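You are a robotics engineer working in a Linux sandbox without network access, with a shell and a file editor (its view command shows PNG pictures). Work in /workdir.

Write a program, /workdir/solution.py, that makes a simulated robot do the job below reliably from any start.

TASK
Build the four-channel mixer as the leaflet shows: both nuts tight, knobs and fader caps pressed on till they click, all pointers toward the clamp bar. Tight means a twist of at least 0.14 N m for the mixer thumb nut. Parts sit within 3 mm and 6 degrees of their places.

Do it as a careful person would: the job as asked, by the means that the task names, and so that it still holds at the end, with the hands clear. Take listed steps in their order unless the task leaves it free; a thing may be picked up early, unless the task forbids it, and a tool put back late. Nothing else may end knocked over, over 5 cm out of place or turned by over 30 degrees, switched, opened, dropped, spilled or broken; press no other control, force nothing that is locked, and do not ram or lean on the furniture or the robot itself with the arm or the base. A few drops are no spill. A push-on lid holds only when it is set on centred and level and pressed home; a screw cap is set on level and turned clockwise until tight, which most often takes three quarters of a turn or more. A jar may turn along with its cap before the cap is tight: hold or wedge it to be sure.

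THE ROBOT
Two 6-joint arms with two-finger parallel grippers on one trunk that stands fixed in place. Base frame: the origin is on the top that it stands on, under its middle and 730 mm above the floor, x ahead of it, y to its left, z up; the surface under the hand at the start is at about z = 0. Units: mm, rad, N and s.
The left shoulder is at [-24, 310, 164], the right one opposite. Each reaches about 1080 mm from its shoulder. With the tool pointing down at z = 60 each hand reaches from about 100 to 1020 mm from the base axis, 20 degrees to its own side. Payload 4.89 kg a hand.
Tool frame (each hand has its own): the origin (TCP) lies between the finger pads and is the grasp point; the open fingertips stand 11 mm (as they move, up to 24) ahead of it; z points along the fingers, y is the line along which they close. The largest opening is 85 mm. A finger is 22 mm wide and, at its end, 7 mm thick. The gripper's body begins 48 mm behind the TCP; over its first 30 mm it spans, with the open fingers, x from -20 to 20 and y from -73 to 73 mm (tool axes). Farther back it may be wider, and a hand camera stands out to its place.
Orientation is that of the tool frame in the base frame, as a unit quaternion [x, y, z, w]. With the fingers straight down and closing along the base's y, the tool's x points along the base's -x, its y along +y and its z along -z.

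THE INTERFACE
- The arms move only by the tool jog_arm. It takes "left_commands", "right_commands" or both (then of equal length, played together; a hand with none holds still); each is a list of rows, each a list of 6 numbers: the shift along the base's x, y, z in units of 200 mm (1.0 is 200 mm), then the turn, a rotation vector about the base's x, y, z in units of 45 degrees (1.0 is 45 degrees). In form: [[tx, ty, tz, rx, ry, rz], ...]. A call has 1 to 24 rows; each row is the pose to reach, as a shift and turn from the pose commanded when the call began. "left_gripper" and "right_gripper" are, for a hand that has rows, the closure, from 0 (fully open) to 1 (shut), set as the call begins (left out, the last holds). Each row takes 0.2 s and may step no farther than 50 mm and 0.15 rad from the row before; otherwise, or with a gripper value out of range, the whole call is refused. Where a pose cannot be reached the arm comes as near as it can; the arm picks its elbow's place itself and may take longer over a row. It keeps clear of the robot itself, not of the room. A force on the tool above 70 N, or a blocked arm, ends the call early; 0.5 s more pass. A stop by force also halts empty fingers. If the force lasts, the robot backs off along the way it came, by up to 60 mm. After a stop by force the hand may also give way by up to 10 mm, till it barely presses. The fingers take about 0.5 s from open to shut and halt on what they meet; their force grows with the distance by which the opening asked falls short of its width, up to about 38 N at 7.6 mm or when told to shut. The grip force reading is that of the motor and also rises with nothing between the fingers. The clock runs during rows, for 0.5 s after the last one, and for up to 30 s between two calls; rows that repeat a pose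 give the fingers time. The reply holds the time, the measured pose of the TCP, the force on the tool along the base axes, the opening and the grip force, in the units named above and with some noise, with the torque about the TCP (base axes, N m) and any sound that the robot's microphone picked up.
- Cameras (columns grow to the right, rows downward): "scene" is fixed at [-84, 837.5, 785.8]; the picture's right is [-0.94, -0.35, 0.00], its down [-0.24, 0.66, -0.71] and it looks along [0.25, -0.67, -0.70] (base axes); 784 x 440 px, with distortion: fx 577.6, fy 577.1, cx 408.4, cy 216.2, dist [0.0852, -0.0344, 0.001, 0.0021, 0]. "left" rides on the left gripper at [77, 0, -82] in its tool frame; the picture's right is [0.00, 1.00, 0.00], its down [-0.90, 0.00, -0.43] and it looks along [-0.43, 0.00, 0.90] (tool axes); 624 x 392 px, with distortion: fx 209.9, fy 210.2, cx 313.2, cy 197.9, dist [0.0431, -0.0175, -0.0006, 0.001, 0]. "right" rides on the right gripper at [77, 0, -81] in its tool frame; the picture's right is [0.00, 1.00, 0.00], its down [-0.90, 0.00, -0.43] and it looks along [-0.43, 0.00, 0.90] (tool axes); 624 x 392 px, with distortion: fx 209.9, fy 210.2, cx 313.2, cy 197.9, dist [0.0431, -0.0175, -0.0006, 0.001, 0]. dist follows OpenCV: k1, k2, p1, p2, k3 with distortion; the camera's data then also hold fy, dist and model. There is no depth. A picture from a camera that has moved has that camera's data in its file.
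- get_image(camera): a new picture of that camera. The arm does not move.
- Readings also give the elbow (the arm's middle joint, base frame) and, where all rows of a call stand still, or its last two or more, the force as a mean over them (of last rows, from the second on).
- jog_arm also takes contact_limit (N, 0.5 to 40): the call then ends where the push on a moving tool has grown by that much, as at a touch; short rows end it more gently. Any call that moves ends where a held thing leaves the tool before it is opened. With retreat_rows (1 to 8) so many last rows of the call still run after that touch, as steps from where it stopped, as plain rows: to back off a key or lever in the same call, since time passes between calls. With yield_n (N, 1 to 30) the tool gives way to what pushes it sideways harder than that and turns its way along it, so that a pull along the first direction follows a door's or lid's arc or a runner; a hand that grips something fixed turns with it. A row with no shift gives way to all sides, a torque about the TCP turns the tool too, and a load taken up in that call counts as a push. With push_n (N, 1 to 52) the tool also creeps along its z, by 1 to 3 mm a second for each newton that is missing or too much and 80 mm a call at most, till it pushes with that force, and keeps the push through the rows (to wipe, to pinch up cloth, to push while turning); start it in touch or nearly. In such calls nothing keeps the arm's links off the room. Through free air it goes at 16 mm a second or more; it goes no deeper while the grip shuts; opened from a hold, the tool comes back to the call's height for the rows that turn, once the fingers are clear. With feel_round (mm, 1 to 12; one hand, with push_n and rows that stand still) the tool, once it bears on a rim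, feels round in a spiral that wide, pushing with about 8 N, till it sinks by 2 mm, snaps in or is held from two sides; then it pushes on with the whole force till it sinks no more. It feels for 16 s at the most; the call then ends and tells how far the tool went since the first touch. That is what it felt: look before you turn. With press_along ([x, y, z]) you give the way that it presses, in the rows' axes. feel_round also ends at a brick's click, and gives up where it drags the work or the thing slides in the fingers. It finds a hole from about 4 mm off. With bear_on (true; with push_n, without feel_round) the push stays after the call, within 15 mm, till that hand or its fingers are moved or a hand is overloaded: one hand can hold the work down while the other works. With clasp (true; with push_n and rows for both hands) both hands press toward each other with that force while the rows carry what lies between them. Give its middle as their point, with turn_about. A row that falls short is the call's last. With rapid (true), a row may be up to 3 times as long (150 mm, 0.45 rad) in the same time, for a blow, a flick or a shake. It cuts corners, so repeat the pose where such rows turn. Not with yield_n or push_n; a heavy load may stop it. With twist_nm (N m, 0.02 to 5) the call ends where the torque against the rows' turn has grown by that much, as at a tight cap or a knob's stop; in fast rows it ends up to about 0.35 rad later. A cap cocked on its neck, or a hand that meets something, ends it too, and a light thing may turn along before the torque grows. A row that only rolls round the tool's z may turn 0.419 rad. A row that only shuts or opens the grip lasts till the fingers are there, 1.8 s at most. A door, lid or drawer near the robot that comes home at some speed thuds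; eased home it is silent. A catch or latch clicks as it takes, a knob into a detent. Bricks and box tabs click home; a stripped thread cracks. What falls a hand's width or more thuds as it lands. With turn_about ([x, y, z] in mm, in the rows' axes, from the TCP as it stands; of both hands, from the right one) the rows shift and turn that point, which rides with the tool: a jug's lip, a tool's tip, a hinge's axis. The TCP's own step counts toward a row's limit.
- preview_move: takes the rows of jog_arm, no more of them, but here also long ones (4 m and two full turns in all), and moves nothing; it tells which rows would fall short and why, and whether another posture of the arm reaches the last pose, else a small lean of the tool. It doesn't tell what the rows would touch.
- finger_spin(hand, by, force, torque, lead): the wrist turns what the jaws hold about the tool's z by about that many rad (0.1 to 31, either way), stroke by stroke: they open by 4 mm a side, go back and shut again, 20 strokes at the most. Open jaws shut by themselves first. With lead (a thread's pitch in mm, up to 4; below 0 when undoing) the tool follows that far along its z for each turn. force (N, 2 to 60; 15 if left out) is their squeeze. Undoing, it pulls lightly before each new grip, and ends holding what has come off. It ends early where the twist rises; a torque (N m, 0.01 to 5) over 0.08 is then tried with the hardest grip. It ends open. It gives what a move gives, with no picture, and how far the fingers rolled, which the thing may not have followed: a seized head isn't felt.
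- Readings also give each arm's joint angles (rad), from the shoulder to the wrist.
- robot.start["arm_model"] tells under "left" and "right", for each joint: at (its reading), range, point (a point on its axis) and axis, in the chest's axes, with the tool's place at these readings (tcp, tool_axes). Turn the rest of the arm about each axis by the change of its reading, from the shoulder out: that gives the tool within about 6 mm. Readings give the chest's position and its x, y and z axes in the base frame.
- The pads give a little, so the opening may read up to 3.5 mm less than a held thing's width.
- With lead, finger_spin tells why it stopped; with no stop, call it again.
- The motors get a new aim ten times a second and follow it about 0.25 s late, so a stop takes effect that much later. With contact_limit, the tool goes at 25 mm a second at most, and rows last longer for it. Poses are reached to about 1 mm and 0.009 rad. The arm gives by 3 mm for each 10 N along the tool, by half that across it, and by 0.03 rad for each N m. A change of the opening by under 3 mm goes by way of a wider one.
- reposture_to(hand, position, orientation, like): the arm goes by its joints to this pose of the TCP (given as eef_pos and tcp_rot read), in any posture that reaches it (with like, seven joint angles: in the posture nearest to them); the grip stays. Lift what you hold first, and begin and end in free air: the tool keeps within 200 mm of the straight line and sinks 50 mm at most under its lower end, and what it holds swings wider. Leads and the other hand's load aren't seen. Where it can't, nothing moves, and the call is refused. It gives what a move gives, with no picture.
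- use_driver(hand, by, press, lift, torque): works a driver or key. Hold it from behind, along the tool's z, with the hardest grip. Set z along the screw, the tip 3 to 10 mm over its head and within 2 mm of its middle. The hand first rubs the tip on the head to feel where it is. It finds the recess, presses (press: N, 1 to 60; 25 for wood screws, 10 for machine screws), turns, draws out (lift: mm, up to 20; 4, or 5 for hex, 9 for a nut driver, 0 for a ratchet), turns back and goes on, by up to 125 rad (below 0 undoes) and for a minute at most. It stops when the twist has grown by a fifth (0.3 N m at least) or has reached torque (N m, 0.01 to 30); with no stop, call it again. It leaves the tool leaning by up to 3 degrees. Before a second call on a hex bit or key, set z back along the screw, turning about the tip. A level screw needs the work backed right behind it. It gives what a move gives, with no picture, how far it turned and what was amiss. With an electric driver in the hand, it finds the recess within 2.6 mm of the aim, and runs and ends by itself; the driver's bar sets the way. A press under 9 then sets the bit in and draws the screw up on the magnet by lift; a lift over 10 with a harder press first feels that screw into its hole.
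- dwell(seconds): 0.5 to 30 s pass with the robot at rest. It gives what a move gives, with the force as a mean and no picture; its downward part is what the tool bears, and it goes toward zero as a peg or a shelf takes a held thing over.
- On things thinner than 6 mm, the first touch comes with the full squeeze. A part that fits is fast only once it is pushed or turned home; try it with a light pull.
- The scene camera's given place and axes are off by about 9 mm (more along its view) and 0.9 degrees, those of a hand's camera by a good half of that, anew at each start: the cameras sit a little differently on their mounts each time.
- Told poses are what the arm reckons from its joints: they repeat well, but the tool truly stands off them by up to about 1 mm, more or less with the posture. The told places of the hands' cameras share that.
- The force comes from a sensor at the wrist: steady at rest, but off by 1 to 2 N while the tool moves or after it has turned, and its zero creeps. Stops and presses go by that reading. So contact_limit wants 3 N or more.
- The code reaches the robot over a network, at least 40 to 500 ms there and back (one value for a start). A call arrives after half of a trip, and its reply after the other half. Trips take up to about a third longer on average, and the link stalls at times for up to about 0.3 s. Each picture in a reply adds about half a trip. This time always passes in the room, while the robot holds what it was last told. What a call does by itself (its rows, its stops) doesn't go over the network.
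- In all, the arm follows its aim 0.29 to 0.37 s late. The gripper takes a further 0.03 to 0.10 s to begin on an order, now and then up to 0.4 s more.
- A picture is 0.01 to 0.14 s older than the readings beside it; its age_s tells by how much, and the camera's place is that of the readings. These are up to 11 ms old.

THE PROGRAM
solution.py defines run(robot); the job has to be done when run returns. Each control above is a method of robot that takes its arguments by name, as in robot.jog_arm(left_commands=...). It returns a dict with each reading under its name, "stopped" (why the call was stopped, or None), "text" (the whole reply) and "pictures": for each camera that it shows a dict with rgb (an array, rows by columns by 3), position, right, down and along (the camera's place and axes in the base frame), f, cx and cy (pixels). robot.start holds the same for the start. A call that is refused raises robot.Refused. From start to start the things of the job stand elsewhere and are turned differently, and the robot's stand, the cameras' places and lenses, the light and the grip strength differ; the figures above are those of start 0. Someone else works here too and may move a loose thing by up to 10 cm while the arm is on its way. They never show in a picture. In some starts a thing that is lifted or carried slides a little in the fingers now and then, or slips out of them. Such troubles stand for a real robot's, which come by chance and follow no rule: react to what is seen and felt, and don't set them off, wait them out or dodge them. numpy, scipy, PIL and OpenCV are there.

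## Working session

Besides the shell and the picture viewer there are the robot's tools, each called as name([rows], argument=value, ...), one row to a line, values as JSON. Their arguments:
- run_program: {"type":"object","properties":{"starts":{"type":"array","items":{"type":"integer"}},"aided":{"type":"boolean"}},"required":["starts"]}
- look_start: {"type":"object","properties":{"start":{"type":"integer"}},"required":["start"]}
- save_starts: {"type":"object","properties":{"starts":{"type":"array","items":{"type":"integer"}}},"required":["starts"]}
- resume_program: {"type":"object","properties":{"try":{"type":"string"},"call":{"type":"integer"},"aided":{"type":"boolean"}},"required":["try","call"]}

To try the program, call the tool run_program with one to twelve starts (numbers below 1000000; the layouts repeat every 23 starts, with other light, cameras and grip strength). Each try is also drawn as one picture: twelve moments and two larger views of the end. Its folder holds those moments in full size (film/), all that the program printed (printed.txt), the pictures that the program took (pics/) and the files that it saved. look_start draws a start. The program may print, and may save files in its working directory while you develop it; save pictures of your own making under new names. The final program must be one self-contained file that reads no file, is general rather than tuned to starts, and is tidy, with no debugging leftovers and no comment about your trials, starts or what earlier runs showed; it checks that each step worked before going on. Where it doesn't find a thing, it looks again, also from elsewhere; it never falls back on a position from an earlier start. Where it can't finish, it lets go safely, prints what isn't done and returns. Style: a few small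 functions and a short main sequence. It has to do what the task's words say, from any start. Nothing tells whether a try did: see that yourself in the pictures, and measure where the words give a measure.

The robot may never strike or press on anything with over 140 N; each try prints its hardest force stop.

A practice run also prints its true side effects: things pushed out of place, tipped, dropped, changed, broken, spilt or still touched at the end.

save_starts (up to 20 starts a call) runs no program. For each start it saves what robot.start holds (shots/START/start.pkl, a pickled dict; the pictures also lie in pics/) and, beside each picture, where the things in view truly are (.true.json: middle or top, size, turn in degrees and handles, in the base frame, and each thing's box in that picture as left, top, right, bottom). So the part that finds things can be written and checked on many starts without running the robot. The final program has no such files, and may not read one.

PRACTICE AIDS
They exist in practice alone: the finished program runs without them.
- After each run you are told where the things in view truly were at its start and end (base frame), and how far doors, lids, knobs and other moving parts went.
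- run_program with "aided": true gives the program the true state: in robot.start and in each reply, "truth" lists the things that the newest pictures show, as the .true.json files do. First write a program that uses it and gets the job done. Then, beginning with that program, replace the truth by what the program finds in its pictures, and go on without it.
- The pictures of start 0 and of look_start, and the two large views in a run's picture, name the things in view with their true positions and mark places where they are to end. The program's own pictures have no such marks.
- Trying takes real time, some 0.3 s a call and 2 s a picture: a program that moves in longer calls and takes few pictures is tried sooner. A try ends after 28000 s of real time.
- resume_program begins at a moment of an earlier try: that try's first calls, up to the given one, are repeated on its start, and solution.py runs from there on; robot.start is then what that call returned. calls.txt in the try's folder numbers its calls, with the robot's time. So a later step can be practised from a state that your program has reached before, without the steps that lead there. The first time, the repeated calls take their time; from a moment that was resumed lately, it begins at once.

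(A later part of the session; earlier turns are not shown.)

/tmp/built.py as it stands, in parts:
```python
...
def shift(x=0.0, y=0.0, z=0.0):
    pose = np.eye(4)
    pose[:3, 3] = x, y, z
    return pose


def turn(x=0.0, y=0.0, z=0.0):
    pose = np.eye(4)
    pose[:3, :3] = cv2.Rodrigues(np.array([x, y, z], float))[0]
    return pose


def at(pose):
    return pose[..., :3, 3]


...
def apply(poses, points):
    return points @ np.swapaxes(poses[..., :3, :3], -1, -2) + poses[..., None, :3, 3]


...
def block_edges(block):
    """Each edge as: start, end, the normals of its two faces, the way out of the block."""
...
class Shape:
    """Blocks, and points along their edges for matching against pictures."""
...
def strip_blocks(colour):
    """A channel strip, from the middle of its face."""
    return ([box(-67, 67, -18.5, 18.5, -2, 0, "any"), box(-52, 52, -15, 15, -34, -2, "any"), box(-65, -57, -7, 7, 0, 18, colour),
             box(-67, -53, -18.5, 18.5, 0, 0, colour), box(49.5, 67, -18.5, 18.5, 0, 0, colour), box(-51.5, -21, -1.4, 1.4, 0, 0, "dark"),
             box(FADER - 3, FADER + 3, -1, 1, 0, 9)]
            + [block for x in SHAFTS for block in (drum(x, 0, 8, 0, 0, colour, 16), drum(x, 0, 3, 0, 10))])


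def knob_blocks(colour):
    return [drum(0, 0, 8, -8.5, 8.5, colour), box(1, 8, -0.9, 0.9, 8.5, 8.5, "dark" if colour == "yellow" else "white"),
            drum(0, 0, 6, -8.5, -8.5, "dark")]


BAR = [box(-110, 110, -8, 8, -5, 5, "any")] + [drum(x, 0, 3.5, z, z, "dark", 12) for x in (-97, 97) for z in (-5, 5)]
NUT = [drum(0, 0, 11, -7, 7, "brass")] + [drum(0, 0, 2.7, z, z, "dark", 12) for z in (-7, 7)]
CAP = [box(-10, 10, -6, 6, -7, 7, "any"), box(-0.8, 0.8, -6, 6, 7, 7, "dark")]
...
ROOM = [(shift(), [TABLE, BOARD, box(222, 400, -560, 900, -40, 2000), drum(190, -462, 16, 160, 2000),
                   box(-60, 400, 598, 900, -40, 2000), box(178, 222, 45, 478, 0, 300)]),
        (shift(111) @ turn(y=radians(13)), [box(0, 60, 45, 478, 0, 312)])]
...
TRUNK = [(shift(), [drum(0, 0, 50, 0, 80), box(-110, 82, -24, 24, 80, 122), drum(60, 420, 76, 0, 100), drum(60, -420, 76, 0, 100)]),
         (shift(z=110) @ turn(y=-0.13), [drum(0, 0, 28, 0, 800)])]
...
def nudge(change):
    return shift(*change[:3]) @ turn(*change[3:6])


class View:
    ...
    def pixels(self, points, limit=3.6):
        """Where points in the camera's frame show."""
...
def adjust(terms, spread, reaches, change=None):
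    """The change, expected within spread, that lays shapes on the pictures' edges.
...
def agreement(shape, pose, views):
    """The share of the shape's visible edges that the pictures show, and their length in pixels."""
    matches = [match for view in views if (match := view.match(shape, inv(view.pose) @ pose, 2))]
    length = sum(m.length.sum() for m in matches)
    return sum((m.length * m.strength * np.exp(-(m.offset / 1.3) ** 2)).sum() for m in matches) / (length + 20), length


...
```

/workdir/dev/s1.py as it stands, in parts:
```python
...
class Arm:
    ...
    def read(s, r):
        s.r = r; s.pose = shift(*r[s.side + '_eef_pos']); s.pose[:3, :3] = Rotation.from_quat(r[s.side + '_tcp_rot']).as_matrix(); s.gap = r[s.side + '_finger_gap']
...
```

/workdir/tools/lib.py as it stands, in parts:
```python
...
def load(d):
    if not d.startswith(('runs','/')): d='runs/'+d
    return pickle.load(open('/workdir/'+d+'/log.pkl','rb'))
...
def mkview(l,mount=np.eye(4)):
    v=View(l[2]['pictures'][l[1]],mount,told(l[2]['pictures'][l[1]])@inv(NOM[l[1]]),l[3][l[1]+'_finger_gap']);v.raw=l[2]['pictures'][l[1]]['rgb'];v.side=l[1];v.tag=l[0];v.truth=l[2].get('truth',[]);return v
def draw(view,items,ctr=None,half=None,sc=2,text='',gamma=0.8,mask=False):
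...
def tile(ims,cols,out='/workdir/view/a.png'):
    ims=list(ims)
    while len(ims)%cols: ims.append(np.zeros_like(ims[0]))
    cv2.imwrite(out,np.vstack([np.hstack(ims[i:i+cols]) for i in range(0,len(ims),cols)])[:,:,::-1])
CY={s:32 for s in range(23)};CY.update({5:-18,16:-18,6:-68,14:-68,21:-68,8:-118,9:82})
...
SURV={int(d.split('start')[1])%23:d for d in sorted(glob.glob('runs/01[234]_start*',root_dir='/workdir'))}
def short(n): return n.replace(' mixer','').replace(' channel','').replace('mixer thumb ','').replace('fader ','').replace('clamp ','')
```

```bash
cd /workdir; cat src/30_vision.py src/40_arm.py
```

```text
# ---------------------------------------------------------------- vision

def nudge(change):
    return shift(*change[:3]) @ turn(*change[3:6])


class View:
    """One picture of a hand camera."""

    def __init__(self, picture, mount, tool, gap):
        self.told = shift(*picture["position"])
        self.told[:3, :3] = Rotation.from_matrix(np.c_[picture["right"], picture["down"], picture["along"]]).as_matrix()
        self.lens = np.array([[picture["f"], 0, picture["cx"]], [0, picture["fy"], picture["cy"]], [0, 0, 1]])
        self.distortion = np.array(picture["dist"], float)
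        self.rgb = cv2.GaussianBlur(np.float32(picture["rgb"]), (0, 0), 0.6)
        self.logs = np.log(self.rgb + 8)
        dx, dy = (cv2.Scharr(self.logs, -1, k, 1 - k) / 32 for k in (1, 0))
        xx, xy, yy = (cv2.GaussianBlur(dot(a, b), (0, 0), 1.3) for a, b in ((dx, dx), (dx, dy), (dy, dy)))
        self.grain = np.dstack([yy - xx, -2 * xy]) / (xx + yy + 0.006)[..., None]  # the edges' direction, as a doubled angle
        self.tool, self.gap = tool, gap
        self.correct(mount)

    def correct(self, mount):
        """Applies the camera's mounting error and masks the fingers."""
        self.pose = self.told @ mount
        self.free = np.ones(self.rgb.shape[:2], np.float32)
        for corners in finger_hulls(self.gap):
            cv2.fillConvexPoly(self.free, cv2.convexHull(np.int32(self.pixels(apply(inv(self.pose) @ self.tool, corners), 9))), 0)

    def pixels(self, points, limit=3.6):
        """Where points in the camera's frame show."""
        k1, k2, p1, p2, _ = self.distortion
        a, b = np.moveaxis(points[..., :2] / np.maximum(points[..., 2:], 1), -1, 0)
        r = np.minimum(a * a + b * b, 3.6)
        grow = 1 + k1 * r + k2 * r * r
        u, v = a * grow + 2 * p1 * a * b + p2 * (r + 2 * a * a), b * grow + p1 * (r + 2 * b * b) + 2 * p2 * a * b
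        return np.stack([u * self.lens[0, 0] + self.lens[0, 2], v * self.lens[1, 1] + self.lens[1, 2]], -1)

    def rays(self, pixels):
        flat = cv2.undistortPoints(np.float64(pixels).reshape(-1, 1, 2), self.lens, self.distortion)[:, 0]
        return unit(np.c_[flat, np.ones(len(flat))] @ self.pose[:3, :3].T)

    def rate(self, shape, poses):
        """Roughly, for many poses at once: the length of edge that the picture bears out, and the length in view."""
        relative = np.float32(inv(self.pose) @ poses)
        showing, bounding = shape.showing(at(inv(relative)))
        here, ahead = (self.pixels(apply(relative, np.float32(shape.points + s * shape.steps))) for s in (0, 1))
        u, v = np.moveaxis(ahead - here, -1, 0)
        length, grain = np.hypot(u, v) + 1e-6, sample(self.grain, here)
        weight = showing * sample(self.free, here)
        return (weight * (grain[..., 0] * (u * u - v * v) + grain[..., 1] * 2 * u * v) / length).sum(1), (weight * length).sum(1)

    def spots(self, colour, size):
        """Rays to the patches of this colour and about this size on the table, with their strength."""
        grid = np.dstack([*np.meshgrid(np.arange(-90, 600, 2.0), at(self.pose)[1] + np.arange(-450, 450, 2.0)), np.full((450, 345), 10)])
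        local = apply(inv(self.pose), grid)
        pixels = self.pixels(local)
        seen = (sample(self.free, pixels) > 0.99) & (local[..., 2] > 1)
        level = cv2.remap(likeness(self.logs, colour), np.float32(pixels), None, cv2.INTER_LINEAR, borderMode=cv2.BORDER_REPLICATE)
        kernel = cv2.getStructuringElement(cv2.MORPH_ELLIPSE, (size | 1, size | 1))
        level = cv2.GaussianBlur(cv2.morphologyEx(level, cv2.MORPH_TOPHAT, kernel) * seen, (0, 0), size / 8)
        peaks = (level == cv2.dilate(level, np.ones((5, 5)))) & (level > 0.08)
        return zip(level[peaks], unit(grid[peaks] - at(self.pose)))

    def match(self, shape, relative, reach, covers=()):
        """Pairs the visible edge points with the picture's edges within reach (pixels) across them."""
        eye = at(inv(relative))
        keep, bounding = shape.showing(eye)
        keep &= sample(self.free, self.pixels(apply(relative, shape.points))[None])[0] > 0.99
        keep[keep] = ~hidden(shape.solids + list(covers), eye, shape.points[keep])
        if keep.sum() < 4:
            return None
        points = shape.points[keep]
        here, ahead, outside = self.pixels(apply(relative, points + 0.1 * np.stack([0 * points, shape.steps[keep], shape.outward[keep]])))
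        along = unit(ahead - here)
        across = along[:, ::-1] * [1, -1]
        across *= np.sign(dot(across, outside - here))[:, None]
        offsets = np.arange(-reach - 1.5, reach + 1.6, 0.5)
        line = here[:, None] + offsets[:, None] * across[:, None]
        left, middle, right = (sample(self.rgb, line + s * along[:, None]) for s in (-0.7, 0, 0.7))
        profile = (left + middle + right) / 3
        slope = norm(profile[:, 2:] - profile[:, :-2], axis=2)
        before, peak, after = slope[:, 1:-3], slope[:, 2:-2], slope[:, 3:-1]
        drop = dot(np.log((profile[:, :-6] + 8) / (profile[:, 6:] + 8)), (shape.tints * bounding[:, None])[keep][:, None])
        askew = norm(right - left, axis=2)[:, 3:-3]
        strength = peak ** 2 / (peak ** 2 + askew ** 2 + (2 + 0.025 * norm(profile[:, 3:-3], axis=2)) ** 2)
        strength *= (peak > before) & (peak >= after) & (drop >= 0)
        pick = np.arange(len(points)), (strength * np.exp(-(offsets[3:-3] / reach) ** 2)).argmax(1)
        offset = (offsets[3:-3] + np.clip(0.25 * (after - before) / (abs(2 * peak - before - after) + 1e-6), -0.25, 0.25))[pick]
        return Match(points, here + offset[:, None] * across, across, strength[pick], 10 * norm(ahead - here, axis=1), offset, keep)


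Match = namedtuple("Match", "points found across strength length offset keep")


def sample(image, pixels):
    return cv2.remap(image, np.float32(pixels), None, cv2.INTER_LINEAR)


def likeness(logs, colour):
    """How well logarithmic colours pass for the named one."""
    r, g, b = np.moveaxis(logs, -1, 0)
    if colour in ("white", "dark"):
        return np.minimum(r, b) if colour == "white" else -g
    lead = {"red": r - np.maximum(g, b) - abs(g - b) - 0.2, "green": g - np.maximum(r, b) - 0.05, "blue": b - np.maximum(r, g) - 0.1}
    return np.maximum(lead.get(colour, np.minimum(r, g) - b - 0.15), 0)


def adjust(terms, spread, reaches, change=None):
    """The change, expected within spread, that lays shapes on the pictures' edges.

    Each term is a view, a shape and a function of the view and the change that gives the shape's pose in the camera's frame.
    """
    spread = np.array(spread, float)
    change = np.zeros(len(spread)) if change is None else change
    for reach in reaches:
        pairs = [(view, match, place) for view, shape, place in terms if (match := view.match(shape, place(view, change), reach))]
        if not pairs:
            break

        def misses(trial):
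            return np.concatenate([dot(m.found - v.pixels(apply(place(v, trial), m.points)), m.across) for v, m, place in pairs])

        miss, step = misses(change), 0 * change
        slopes = np.array([miss - misses(change + small) for small in np.eye(len(change)) * 1e-4]).T / 1e-4
        trust = np.concatenate([m.strength * np.minimum(m.length, 3) for _, m, _ in pairs])
        for scale in (reach, reach / 2, reach / 4):
            weighted = slopes.T * trust / (1 + ((miss - slopes @ step) / scale) ** 2)
            step = np.linalg.solve(weighted @ slopes + np.diag(spread ** -2), weighted @ miss - change / spread ** 2)
        change = change + step
    return change


def agreement(shape, pose, views):
    """The share of the shape's visible edges that the pictures show, and their length in pixels."""
    matches = [match for view in views if (match := view.match(shape, inv(view.pose) @ pose, 2))]
    length = sum(m.length.sum() for m in matches)
    return sum((m.length * m.strength * np.exp(-(m.offset / 1.3) ** 2)).sum() for m in matches) / (length + 20), length


# ---------------------------------------------------------------- arm geometry

UPPER_ARM, FOREARM, SHOULDER_OFFSET, WRIST_OFFSET, WRIST_LINK, HAND = 425, 392, 138, 134, 100, 242


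def tip_reach(gap):
    """How far the fingertips stand ahead of the TCP at this opening."""
    return 11 + 57.15 * (np.sqrt(1 - (gap / 114.3 - 0.088) ** 2) - 0.755)


def finger_points(gap):
    """Points on the fingers' surfaces, as balls (x, y, z, radius) in the tool frame."""
    tip = tip_reach(gap)
    return np.array([(x, side * (gap / 2 + out), tip - back, 0) for side in (-1, 1) for x in (-11, -4, 4, 11)
                     for out, back in ((0, 0), (7, 0), (10, 10), (13, 20), (15, 32))])


def finger_hulls(gap):
    """Corner points of the pads and of the finger links, which hide what is behind them from the hand's camera."""
    tip, inner = tip_reach(gap), gap / 2
    pad = [(11.5, inner - 0.5, tip + 1), (11.5, inner + 9, tip + 1), (11.5, inner - 0.5, tip - 40), (11.5, inner + 15, tip - 25)]
    link = [(21, inner + 1, tip - 38), (21, inner + 15, tip - 37), (15, inner + 32, tip - 45), (12, 72, -62), (21, 6, -62)]
    return [np.array([(a * x, side * y, z) for x, y, z in part for a in (-1, 1)]) for part in (pad, link) for side in (-1, 1)]


def hand_balls(gap):
    """Balls round the finger links, the gripper's body and the camera."""
    tip = tip_reach(gap)
    half = [(gap / 2 + 10, tip - 46, 14), (gap / 2 + 21, tip - 53, 12), (gap / 4 + 36, tip / 2 - 64, 16), (50, -72, 18), (14, -80, 30)]
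    body = [(0, 0, -z, 40) for z in (110, 140, 170)] + [(0, 0, -z, 44) for z in (205, 240, 260)]
    return np.array([(0, s * y, z, r) for y, z, r in half for s in (-1, 1)] + body + [(84, 0, -95, 27), (52, 0, -108, 16)])


def posture(foot, poses):
    """For each tool pose: balls round the arm's near links, round its wrist, and whether the joints allow it."""
    side, up, axis = -np.sign(foot[1]), np.array([0, 0, 1.0]), poses[:, :3, 2]
    wrist = at(poses) - HAND * axis - foot
    span = np.hypot(wrist[:, 0], wrist[:, 1])
    azimuth = np.arctan2(wrist[:, 1], wrist[:, 0]) - side * np.arcsin(np.minimum(WRIST_OFFSET / span, 1))
    ahead = np.c_[np.cos(azimuth), np.sin(azimuth), 0 * azimuth]
    left = np.cross(up, ahead)
    link, inward = unit(np.cross(axis, left)), side * left
    joint = wrist - WRIST_LINK * link - WRIST_OFFSET * inward
    length = norm(joint, axis=1)
    bend = np.arccos(np.clip((UPPER_ARM ** 2 + length ** 2 - FOREARM ** 2) / (2 * UPPER_ARM * length), -1, 1))
    rise = np.arctan2(joint[:, 2], dot(joint, ahead)) + bend
    elbow = UPPER_ARM * (np.cos(rise)[:, None] * ahead + np.sin(rise)[:, None] * up)
    roll = np.arccos(np.clip(-dot(poses[:, :3, 0], link), -1, 1))
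    allowed = (span > WRIST_OFFSET + 40) & (length > 135) & (length < 790) & (roll < radians(168)) & (abs(dot(axis, left)) < 0.92)

    def chain(a, b, radius, count):
        return [np.c_[foot + a + (b - a) * f, np.full(len(poses), radius)] for f in np.linspace(0, 1, count)]

    out = SHOULDER_OFFSET * inward
    near = chain(0 * out, out, 64, 4) + chain(out, elbow + out, 54, 9) + chain(elbow + out, elbow, 62, 3) + chain(elbow, 0.8 * joint + 0.2 * elbow, 44, 6)
    far = chain(joint, wrist - WRIST_LINK * link, 47, 4) + chain(wrist - 1.15 * WRIST_LINK * link, wrist - 50 * link, 45, 2)
    return np.stack(near, 1), np.stack(far, 1), allowed


def carried(poses, balls):
    return np.concatenate([apply(poses, balls[:, :3]), np.broadcast_to(balls[:, 3:], (len(poses), len(balls), 1))], 2)


def room_between(a, b):
    """Least gap between two sets of balls, per pose."""
    squared = dot(a[..., :3], a[..., :3])[:, :, None] + dot(b[..., :3], b[..., :3])[:, None] - 2 * a[..., :3] @ np.swapaxes(b[..., :3], 1, 2)
    return (np.sqrt(abs(squared)) - a[:, :, None, 3] - b[:, None, :, 3]).min((1, 2))


def room_around(balls, solids):
    """Least gap between balls and posed blocks, per pose."""
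    least = np.full(len(balls), np.inf)
    for pose, blocks in solids:
        local = apply(inv(pose), balls[..., :3])
        for block in blocks:
            least = np.minimum(least, (distance(block, local) - balls[..., 3]).min(1))
    return least
```

```bash
cd /workdir; cat dev/s1.py; cat tools/lib.py; ls runs | head -80
```

```text
import pickle, time
LOG = []
def tool(x, y, z, yaw=0, lean=(0, 0)):
    return shift(x, y, z) @ turn(radians(lean[0]), radians(lean[1])) @ turn(z=radians(yaw)) @ DOWN
def extra(r): return [l[:300] for l in r['text'].split('\n') if not l.startswith(('left_','right_','chest','clock','head')) and 'joints allow' not in l]
class Arm:
    def __init__(s, robot, side):
        s.robot, s.side = robot, side
        s.foot = np.add(robot.start['arm_model'][side]['point'][0], robot.start['chest position'])
        s.read(robot.start); s.aim = s.pose; s.solids = list(TRUNK)
    def read(s, r):
        s.r = r; s.pose = shift(*r[s.side + '_eef_pos']); s.pose[:3, :3] = Rotation.from_quat(r[s.side + '_tcp_rot']).as_matrix(); s.gap = r[s.side + '_finger_gap']
    def balls(s):
        near, far, _ = posture(s.foot, s.aim[None]); return np.concatenate([near, far, carried(s.aim[None], np.r_[hand_balls(s.gap), finger_points(s.gap)])], 1)
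    def margin(s, poses):
        near, far, ok = posture(s.foot, poses); hand = carried(poses, np.r_[hand_balls(s.gap), finger_points(s.gap)]); al = np.concatenate([near[:, 4:], far, hand], 1)
        return np.where(ok, np.min([room_around(al[:, 2:], s.solids), room_between(hand, near), room_between(al, s.other.balls())], 0), -99)
    def coords(s, pose):
        up = pose @ DOWN; d = at(pose) - HAND * pose[:3, 2] - s.foot
        mid = np.arctan2(d[1], d[0]) + np.sign(s.foot[1]) * np.arcsin(min(1, WRIST_OFFSET / np.hypot(d[0], d[1])))
        return np.r_[at(pose), tilt(up)[:2], mid + wrap(heading(up) - mid)]
    def line(s, a, b, step=45, swing=0.14):
        a, b = s.coords(a), s.coords(b)
        n = int(max(norm((b - a)[:3]) / step, (norm((b - a)[3:]) * 1.1) / swing)) + 1
        return [shift(*c[:3]) @ turn(*c[3:5]) @ turn(z=c[5]) @ DOWN for c in np.linspace(a, b, n + 1)[1:]]
    def play(s, poses, gap=None, **kw):
        for i in range(0, len(poses), 24):
            part = np.array(poses[i:i + 24])
            kw[s.side + '_commands'] = np.c_[(at(part) - at(s.aim)) / 200, rotvec(part @ inv(s.aim)) / (pi / 4)].tolist()
            if gap is not None: kw[s.side + '_gripper'] = float(np.clip(1 - gap / 85, 0, 1))
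            s.read(s.robot.jog_arm(**kw)); s.aim = part[-1]
            if extra(s.r): print('   !', s.side, extra(s.r))
            if s.r['stopped'] or 'out of reach' in s.r['text']: s.aim = s.pose; return False
        return True
    def go(s, goal, gap=None, hold=1, rapid=True):
        m = s.margin(np.array(s.line(s.aim, goal, 20, 0.1)))
        if m[-1] < 12 or m.min() < min(12, m[0] - 1): print('blocked', at(goal)); return False
        return s.play(s.line(s.aim, goal, 60 if rapid else 45, 0.35 if rapid else 0.14) + [goal] * hold, gap, **({'rapid': True} if rapid else {}))
    def err(s, goal=None):
        goal = s.aim if goal is None else goal
        return np.r_[at(s.pose) - at(goal), np.degrees(rotvec(s.pose @ inv(goal)))].round(2)
    def look(s, tag=''):
        r = s.robot.get_image(camera=s.side)
        LOG.append((tag, s.side, r, {k: v for k, v in s.r.items() if k != 'pictures'}))
        return r
def run(robot):
    np.set_printoptions(suppress=True, linewidth=200); t0 = time.time()
    L, R = Arm(robot, 'left'), Arm(robot, 'right'); L.other, R.other = R, L
    LOG.append(('start', 'left', robot.start, robot.start))
    L.go(tool(320, at(L.pose)[1], 260), 0); R.go(tool(330, -450, 260), 0)
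    L.go(tool(320, 0, 240)); r = L.look('first')
    v = View(r['pictures']['left'], np.eye(4), L.pose, 0); CASE = Shape(CASE_FRAME + list(SLOTS.values()), 8); best = (-1,)
    for _, ray in v.spots('red', 16):
        p = at(v.pose) + ray * (52 - at(v.pose)[2]) / ray[2]
        P = np.array([shift(*p) @ turn(z=a) @ shift(70.5, -57 + d) for a in np.arange(-0.3, 0.3, 0.02) for d in (-6, -3, 0, 3, 6)]); g, n = v.rate(CASE, P); q = g / (n + 300)
        if q.max() > best[0]: best = (q.max(), P[q.argmax()])
    cy = min((82, 32, -18, -68, -118), key=lambda c: abs(c - best[1][1, 3])); print('case', cy, best[0], at(best[1]))
    bench = shift(293, cy)
    L.solids = R.solids = TRUNK + [(bench @ p, b) for p, b in ROOM] + [(bench @ shift(z=52), CASE_HULL)]
    for A, sg in ((L, 1), (R, -1)):
        for yaw in (110, -10, -130):
            if A.go(tool(293, cy, 170, sg * yaw)): A.look('cal')
        if A.go(tool(330, cy + sg * 50, 120, 0)): A.look('cal')
        for goal in ([tool(190, 110, 190, 0, (0, 15)), tool(320, cy + 230, 200, 0, (0, 15)), tool(340, cy + 410, 200, 0, (0, 10))] if sg > 0 else
                     [tool(430, cy - 70, 190), tool(190, -130, 190, 0, (0, 15)), tool(290, cy - 270, 190, 0, (0, 15)), tool(430, cy - 340, 190), tool(330, cy - 490, 190, 0, (0, 10))]):
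            if A.go(goal): A.look('survey')
        A.go(tool(330, min(sg * 370, cy + 420), 260))
    pickle.dump(LOG, open('log.pkl', 'wb')); print('end', time.time(), time.time() - t0, R.r['clock'])
import sys,glob,pickle,time,re
import numpy as np,cv2
np.set_printoptions(precision=2,suppress=True,linewidth=200)
_src=''.join(open(f).read() for f in sorted(glob.glob('/workdir/src/*.py')))
open('/tmp/built.py','w').write(_src)
exec(compile(_src,'/tmp/built.py','exec'))
def load(d):
    if not d.startswith(('runs','/')): d='runs/'+d
    return pickle.load(open('/workdir/'+d+'/log.pkl','rb'))
def toolpose(r,side):
    p=shift(*r[side+'_eef_pos']);p[:3,:3]=Rotation.from_quat(r[side+'_tcp_rot']).as_matrix();return p
def told(p):
    T=shift(*p['position']);T[:3,:3]=Rotation.from_matrix(np.c_[p['right'],p['down'],p['along']]).as_matrix();return T
try: NOM=pickle.load(open('/tmp/nom.pkl','rb'))
except Exception:
    NOM={}
    for side in ('left','right'):
        A=np.array([inv(toolpose(r,side))@told(r['pictures'][side]) for r in (pickle.load(open(f'/workdir/shots/{k}/start.pkl','rb')) for k in range(40))])
        print(side,at(A).mean(0),at(A).std(0),np.degrees(rotvec(A)).mean(0),np.degrees(rotvec(A)).std(0));NOM[side]=nudge(np.r_[at(A).mean(0),rotvec(A).mean(0)])
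    pickle.dump(NOM,open('/tmp/nom.pkl','wb'))
def mkview(l,mount=np.eye(4)):
    v=View(l[2]['pictures'][l[1]],mount,told(l[2]['pictures'][l[1]])@inv(NOM[l[1]]),l[3][l[1]+'_finger_gap']);v.raw=l[2]['pictures'][l[1]]['rgb'];v.side=l[1];v.tag=l[0];v.truth=l[2].get('truth',[]);return v
def draw(view,items,ctr=None,half=None,sc=2,text='',gamma=0.8,mask=False):
    raw=getattr(view,'raw',None)
    if raw is None: raw=np.uint8(view.rgb)
    if ctr is None: c=np.array([311.5,195.5]);hw=np.array([312,196])
    else: c=view.pixels(apply(inv(view.pose),np.array([ctr],float)))[0];hw=np.array([half,half])
    M=np.array([[-sc,0,(c[0]+hw[0])*sc],[0,-sc,(c[1]+hw[1])*sc]]);size=tuple(int(k) for k in 2*hw*sc)
    im=cv2.warpAffine(raw,M,size,flags=cv2.INTER_CUBIC);im=(255*(im/255)**gamma).astype('u1')
    if mask: im[cv2.Canny(np.uint8(cv2.warpAffine(view.free,M,size)*255),50,100)>0]=(255,0,255)
    for shape,pose in items:
        m=view.match(shape,inv(view.pose)@pose,2)
        if not m: continue
        for q,s,o in zip((m.found-m.offset[:,None]*m.across)@M[:,:2].T+M[:,2],m.strength,m.offset):
            cv2.circle(im,(int(round(q[0])),int(round(q[1]))),1 if sc>1.5 else 0,(0,255,255) if s>0.3 and abs(o)<1 else (255,0,255),-1)
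    cv2.putText(im,text,(3,12),0,0.42,(0,0,0),3);cv2.putText(im,text,(3,12),0,0.42,(255,255,0),1)
    return im
def tile(ims,cols,out='/workdir/view/a.png'):
    ims=list(ims)
    while len(ims)%cols: ims.append(np.zeros_like(ims[0]))
    cv2.imwrite(out,np.vstack([np.hstack(ims[i:i+cols]) for i in range(0,len(ims),cols)])[:,:,::-1])
CY={s:32 for s in range(23)};CY.update({5:-18,16:-18,6:-68,14:-68,21:-68,8:-118,9:82})
def calib(s,L,side,shape=None,pads=None):
    CASE=shape or Shape(CASE_FRAME+list(SLOTS.values()),3)
    V=[mkview(l) for l in L if l[0]=='cal' and l[1]==side];P=shift(293,CY[s%23],52)
    T=[(v,CASE,lambda v,c:inv(v.told@nudge(c[6:]))@P@nudge(c)) for v in V]
    c=adjust(T,[3,3,.01,.0001,.0001,.001,1,1,1,.001,.001,.001],(14,12,10,8,5))
    c=adjust(T,[9,9,.01,.001,.001,.1,4,4,8,.01,.01,.01],(5,3,2,2,2),c)
    if pads:
        for v in V: v.free[:]=1
        c=adjust(T+[(v,pads,lambda v,c:inv(v.told@nudge(c[6:]))@v.tool) for v in V],[9,9,.01,.001,.001,.1,4,4,8,.01,.01,.01],(3,2,2),c)
    for v in V: v.correct(nudge(c[6:]))
    return P@nudge(c),nudge(c[6:]),V,c
def ortho(v,P,x0,x1,y0,y1,z,s):
    Y,X=np.meshgrid(np.arange(y1,y0,-s),np.arange(x1,x0,-s));uv=v.pixels(apply(inv(v.pose)@P,np.stack([X,Y,0*X+z],-1)))
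    return cv2.remap(v.raw,np.float32(uv),None,cv2.INTER_CUBIC)
SURV={int(d.split('start')[1])%23:d for d in sorted(glob.glob('runs/01[234]_start*',root_dir='/workdir'))}
def short(n): return n.replace(' mixer','').replace(' channel','').replace('mixer thumb ','').replace('fader ','').replace('clamp ','')
002_start1
004_start0
005_start0
006_start0
007_start0
008_start0
009_start0
010_start0
011_start0
012_start0
012_start21
012_start8
012_start9
013_start1
013_start10
013_start11
013_start12
013_start13
013_start2
013_start23
013_start3
013_start4
013_start5
013_start6
013_start7
014_start14
014_start15
014_start16
014_start17
014_start18
014_start19
014_start20
014_start22
```

```bash
cd /workdir; cat > /tmp/a.py <<'E'
exec(open('/workdir/tools/lib.py').read())
CAL,TR=pickle.load(open('dev/cal.pkl','rb'))
s=2
L=load(SURV[s]); V=[mkview(l,CAL[s,l[1]][1]) for l in L if l[0] in('survey','first')]
print(len(V)); tile([draw(v,[],sc=1,text=v.tag+v.side) for v in V],3)
for t in TR[s]: print(t)
E
python /tmp/a.py
```

```text
9
{'name': 'red channel strip', 'centre': [293.0, 331.0, 35.0], 'size': [37.0, 134.0, 52.0], 'yaw': -88.0, 'tilt': 0, 'foot_top_z': [9.0, 61.0]}
{'name': 'yellow channel strip', 'centre': [107.0, 91.0, 26.0], 'size': [37.0, 134.0, 52.0], 'yaw': 17.0, 'tilt': 0, 'foot_top_z': [0.0, 52.0]}
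{'name': 'green channel strip', 'centre': [311.0, 481.0, 31.0], 'size': [37.0, 134.0, 52.0], 'yaw': -15.0, 'tilt': 5, 'foot_top_z': [-2.0, 63.0]}
{'name': 'blue channel strip', 'centre': [293.0, 263.0, 35.0], 'size': [37.0, 134.0, 52.0], 'yaw': -92.0, 'tilt': 0, 'foot_top_z': [9.0, 61.0]}
{'name': 'clamp bar', 'centre': [217.0, -230.0, 14.0], 'size': [220.0, 16.0, 10.0], 'yaw': -90.0, 'tilt': 0, 'foot_top_z': [9.0, 19.0]}
{'name': 'mixer thumb nut', 'centre': [181.0, -377.0, 7.0], 'size': [22.0, 22.0, 14.0], 'yaw': -35.0, 'tilt': 0, 'foot_top_z': [0.0, 14.0]}
{'name': 'mixer thumb nut', 'centre': [303.0, -419.0, 7.0], 'size': [22.0, 22.0, 14.0], 'yaw': 113.0, 'tilt': 0, 'foot_top_z': [0.0, 14.0]}
{'name': 'red mixer knob', 'centre': [405.0, -252.0, 9.0], 'size': [16.0, 16.0, 17.0], 'yaw': 69.0, 'tilt': 0, 'foot_top_z': [0.0, 17.0]}
{'name': 'red mixer knob', 'centre': [341.0, -202.0, 18.0], 'size': [16.0, 16.0, 17.0], 'yaw': 82.0, 'tilt': 0, 'foot_top_z': [9.0, 26.0]}
{'name': 'yellow mixer knob', 'centre': [433.0, 7.0, 9.0], 'size': [16.0, 16.0, 17.0], 'yaw': -151.0, 'tilt': 0, 'foot_top_z': [0.0, 17.0]}
{'name': 'yellow mixer knob', 'centre': [107.0, -275.0, 9.0], 'size': [16.0, 16.0, 17.0], 'yaw': -79.0, 'tilt': 0, 'foot_top_z': [0.0, 17.0]}
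{'name': 'green mixer knob', 'centre': [149.0, -77.0, 9.0], 'size': [16.0, 16.0, 17.0], 'yaw': 66.0, 'tilt': 0, 'foot_top_z': [0.0, 17.0]}
{'name': 'green mixer knob', 'centre': [133.0, -235.0, 9.0], 'size': [16.0, 16.0, 17.0], 'yaw': -92.0, 'tilt': 0, 'foot_top_z': [0.0, 17.0]}
{'name': 'blue mixer knob', 'centre': [474.0, -21.0, 9.0], 'size': [16.0, 16.0, 17.0], 'yaw': 166.0, 'tilt': 0, 'foot_top_z': [0.0, 17.0]}
{'name': 'blue mixer knob', 'centre': [368.0, -386.0, 8.0], 'size': [16.0, 16.0, 17.0], 'yaw': 0.0, 'tilt': 88, 'foot_top_z': [-3.0, 18.0]}
{'name': 'fader cap', 'centre': [266.0, -333.0, 16.0], 'size': [12.0, 20.0, 14.0], 'yaw': -172.0, 'tilt': 0, 'foot_top_z': [9.0, 23.0]}
```

View /workdir/view/a.png

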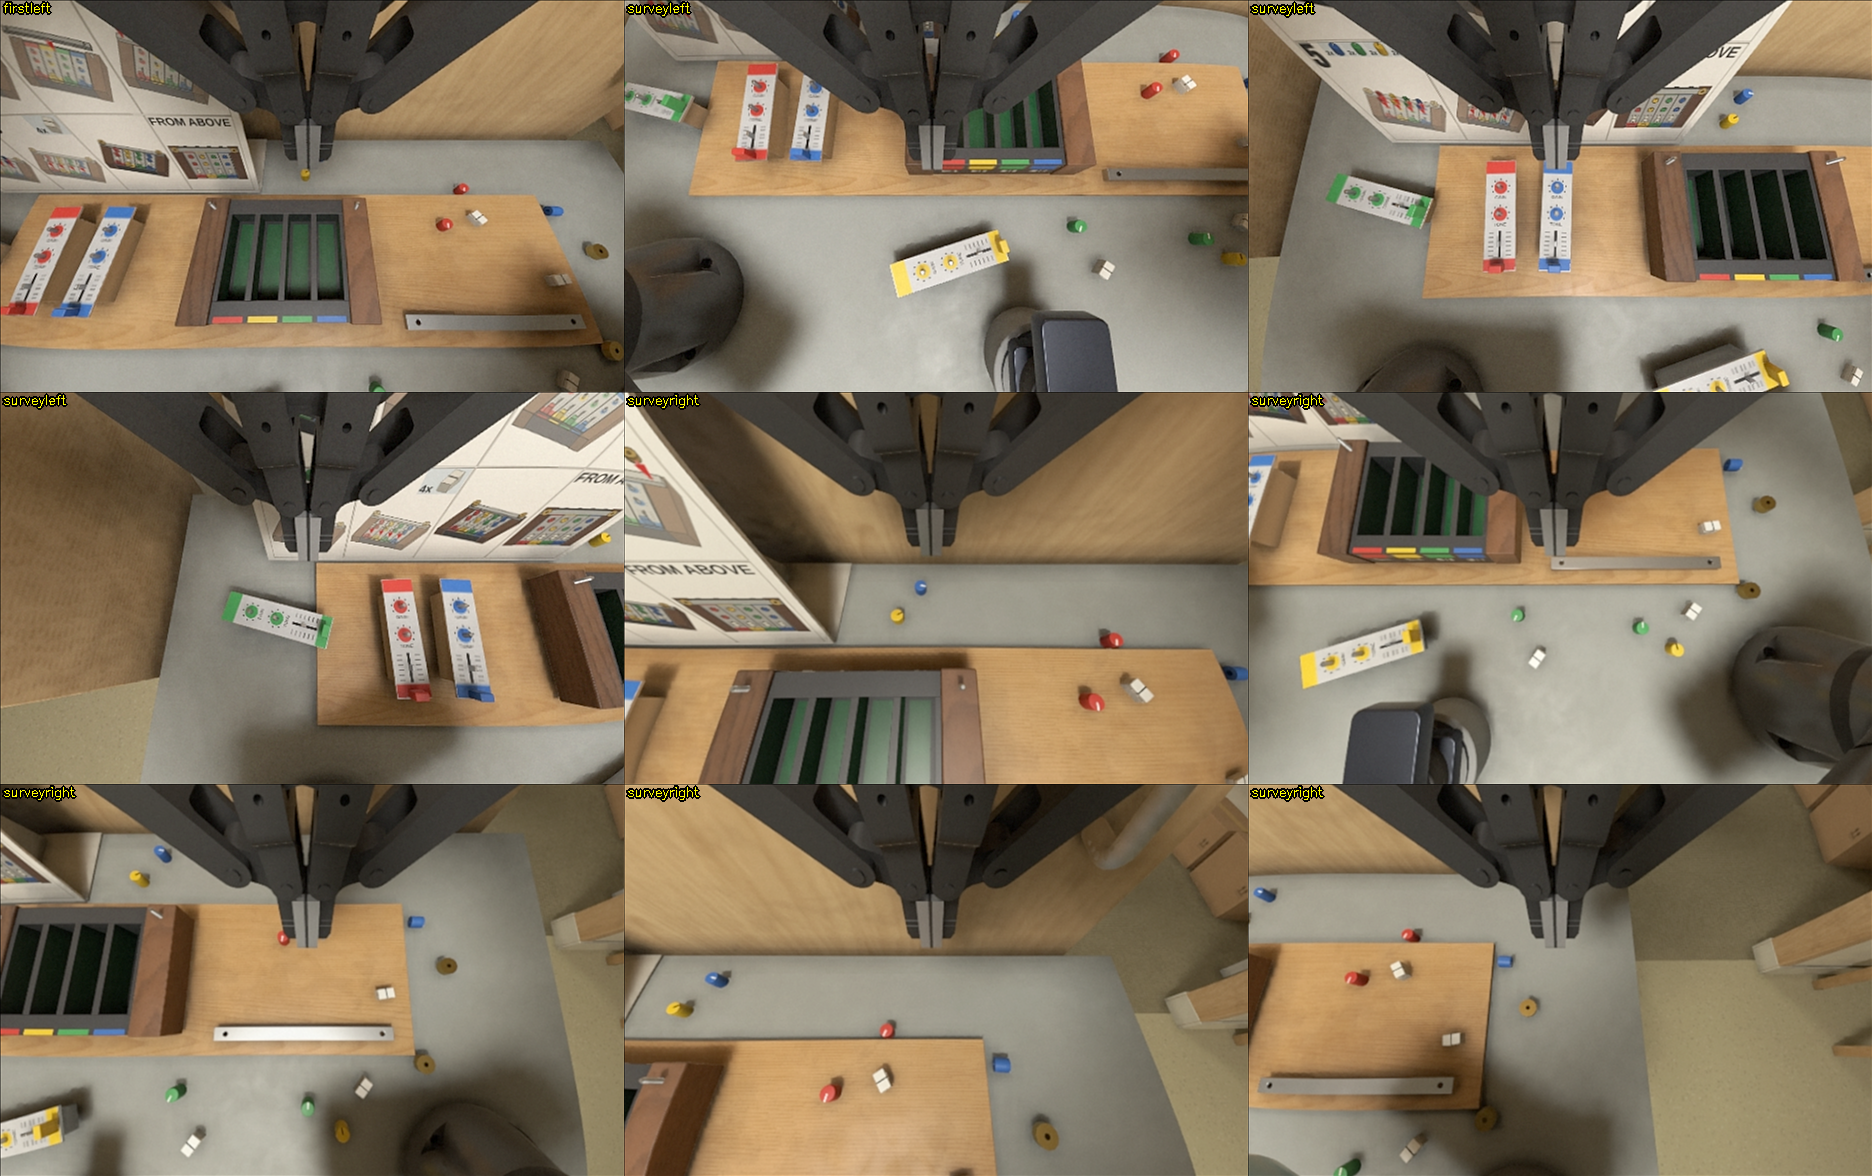

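```bash
cd /workdir; cat >> tools/lib.py <<'E'
def wire(view,solids,im,sc=1,col=(255,0,255)):
    for P,bl in solids:
        for b in bl:
            for a,c,*_ in block_edges(b):
                pts=apply(inv(view.pose)@P,np.linspace(a,c,max(2,int(norm(a-c)/6))))
                ok=(pts[:,2]>5)&(np.hypot(pts[:,0],pts[:,1])<1.85*pts[:,2])
                for q in view.pixels(pts[ok]):
                    x,y=int(round((623-q[0])*sc)),int(round((391-q[1])*sc))
                    if 0<=x<im.shape[1] and 0<=y<im.shape[0]: im[y,x]=col
    return im
E
cat > /tmp/a.py <<'E'
exec(open('/workdir/tools/lib.py').read())
CAL,TR=pickle.load(open('dev/cal.pkl','rb'))
s=14
L=load(SURV[s]); V=[mkview(l,CAL[s,l[1]][1]) for l in L if l[0] in('survey','first')]
bench=shift(293,CY[s]); S=TRUNK+[(bench@p,b) for p,b in ROOM]
tile([wire(v,S,draw(v,[],sc=1,text=v.tag+v.side)) for v in V],3)
E
python /tmp/a.py
```

```text
(no output)
```

View /workdir/view/a.png

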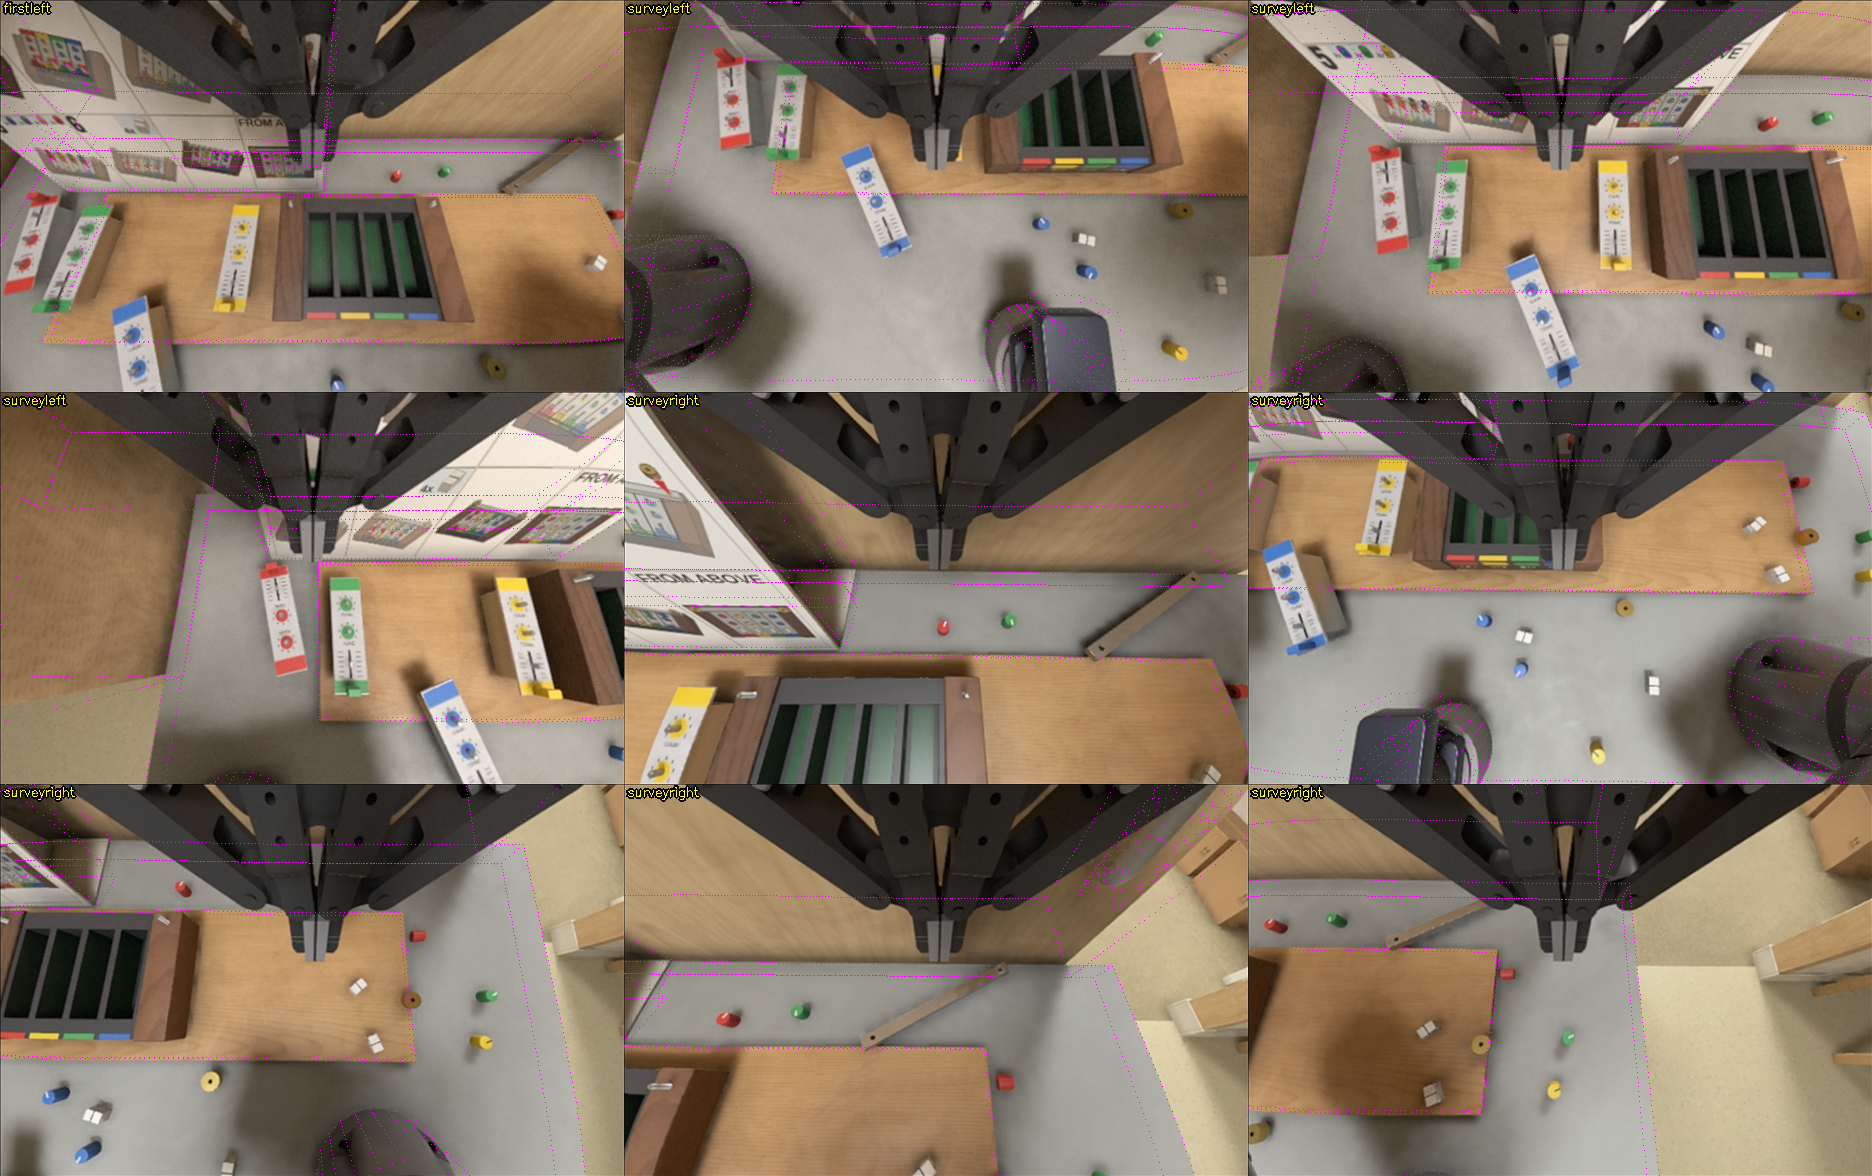

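```bash
cd /workdir; cat >> tools/lib.py <<'E'
def truepose(t):
    n=t['name'];c=t['centre']
    if 'strip' in n: return shift(*c)@turn(z=radians(t['yaw']+90))@shift(z=8)
    if 'bar' in n or 'nut' in n: return shift(*c)@turn(z=radians(t['yaw']))
    return shift(*c)@turn(z=radians(t['yaw']+90))
def blocks_of(n):
    if 'strip' in n: return strip_blocks(n.split()[0])
    if 'knob' in n: return knob_blocks(n.split()[0])
    return BAR if 'bar' in n else NUT if 'nut' in n else CAP
E
cat > /tmp/a.py <<'E'
exec(open('/workdir/tools/lib.py').read())
CAL,TR=pickle.load(open('dev/cal.pkl','rb'))
ims=[]
for s in (1,7):
  L=load(SURV[s]); V=[mkview(l,CAL[s,l[1]][1]) for l in L if l[0] in('survey','first','cal')]
  for t in TR[s]:
    P=truepose(t); sh=Shape(blocks_of(t['name']),2.5)
    big='strip' in t['name'] or 'bar' in t['name']
    v=max(V,key=lambda v:agreement(sh,P,[v])[1] if norm(at(v.pose)-at(P))<400 else 0)
    c=adjust([(v,sh,lambda v,c:inv(v.pose)@P@nudge(c))],[2,2,.01,.001,.001,.02],(2,2,2)); Q=P@nudge(c)
    ims.append(draw(v,[(sh,Q)],at(P),75 if big else 15,1.6 if big else 8,'%s %.2f %.1f %.1f'%(short(t['name']),agreement(sh,Q,[v])[0],*(at(Q)-at(P))[:2])))
tile(ims,8)
E
python /tmp/a.py
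```

```text
(no output)
```

View /workdir/view/a.png

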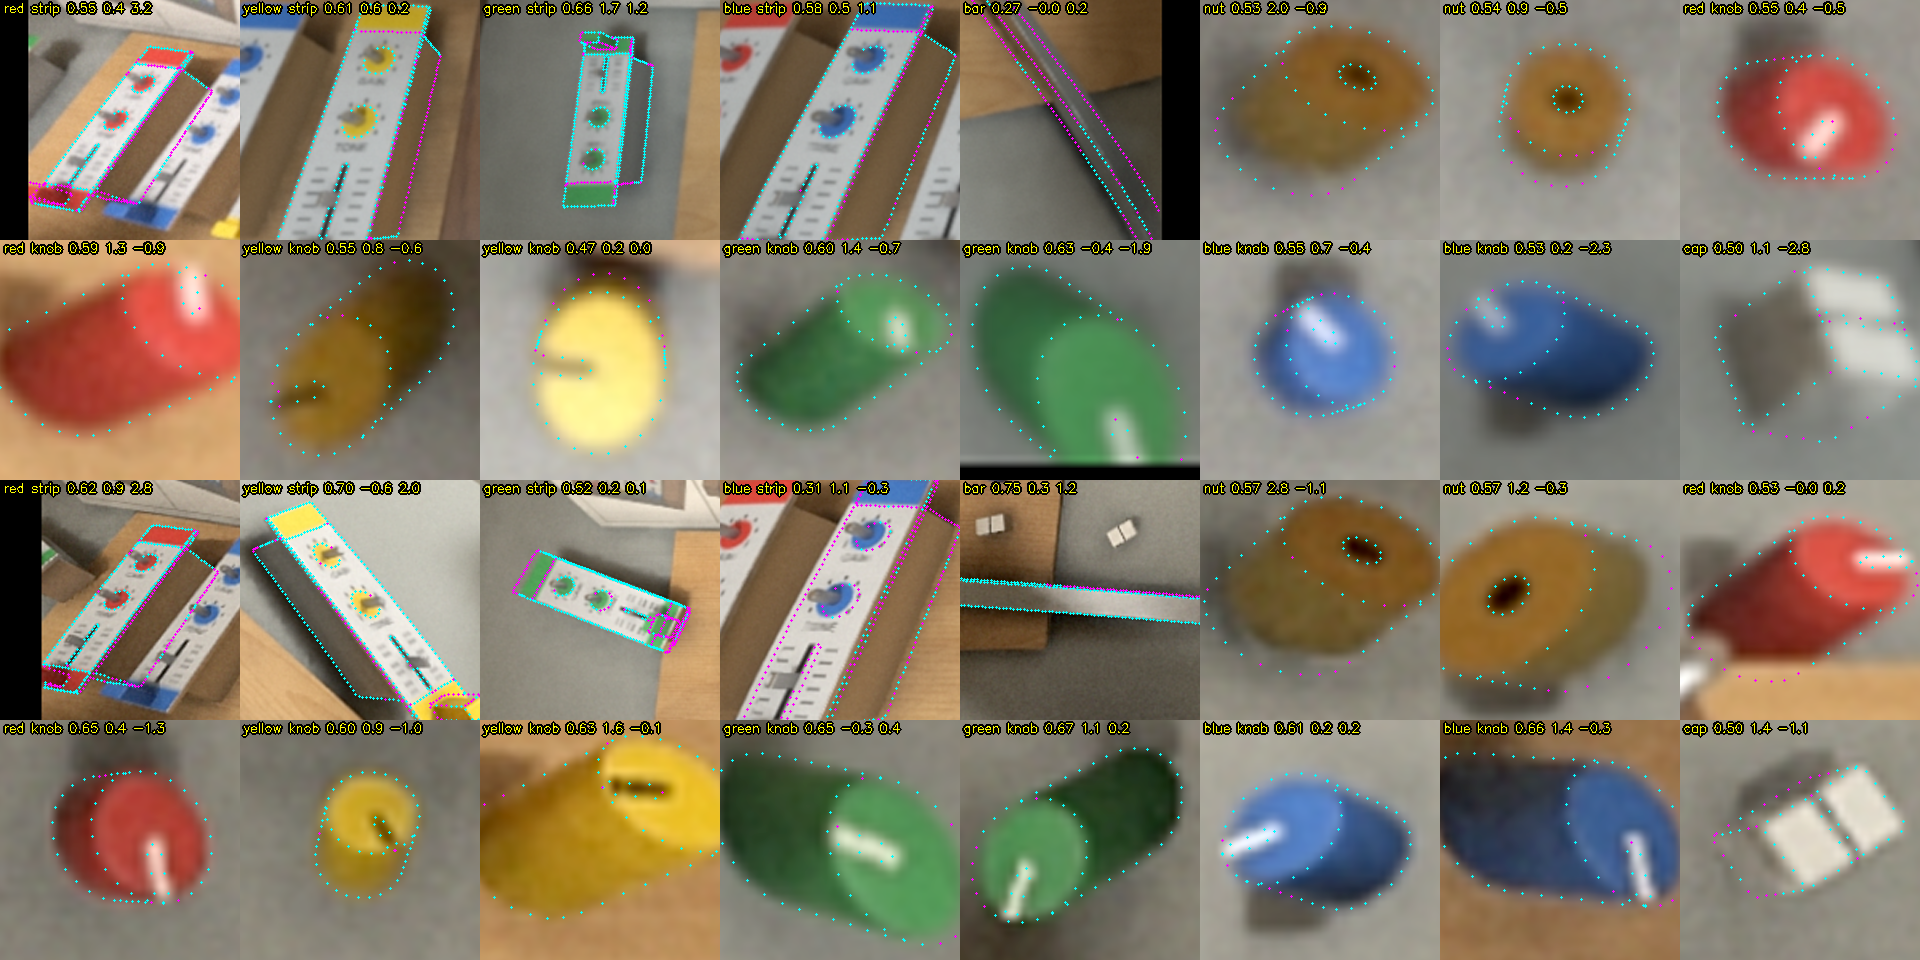

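```bash
cd /workdir; cat > /tmp/a.py <<'E'
exec(open('/workdir/tools/lib.py').read())
CAL,TR=pickle.load(open('dev/cal.pkl','rb'))
ims=[]
for s in range(23):
  T=[t for t in TR[s] if t['tilt']>20 and 'strip' not in t['name']]
  if not T: continue
  L=load(SURV[s]); V=[mkview(l,CAL[s,l[1]][1]) for l in L if l[0] in('survey','first','cal')]
  for t in T:
    P=truepose(t); sh=Shape(blocks_of(t['name']),2.5)
    vs=sorted([v for v in V if agreement(sh,P,[v])[1]>40],key=lambda v:norm(at(v.pose)-at(P)))
    for v in vs[:(2 if 'knob' in t['name'] else 4)]: ims.append(draw(v,[],at(P),15,8,'%d %s %d'%(s,short(t['name']),t['tilt'])))
tile(ims,8)
for d in ('009_start0','010_start0','011_start0','007_start0','008_start0'):
  print(d,[(i,l[0],l[1]) for i,l in enumerate(load(d))])
E
python /tmp/a.py
```

```text
Traceback (most recent call last):
  File "/tmp/a.py", line 5, in <module>
    T=[t for t in TR[s] if t['tilt']>20 and 'strip' not in t['name']]
                           ~^^^^^^^^
KeyError: 'tilt'
```

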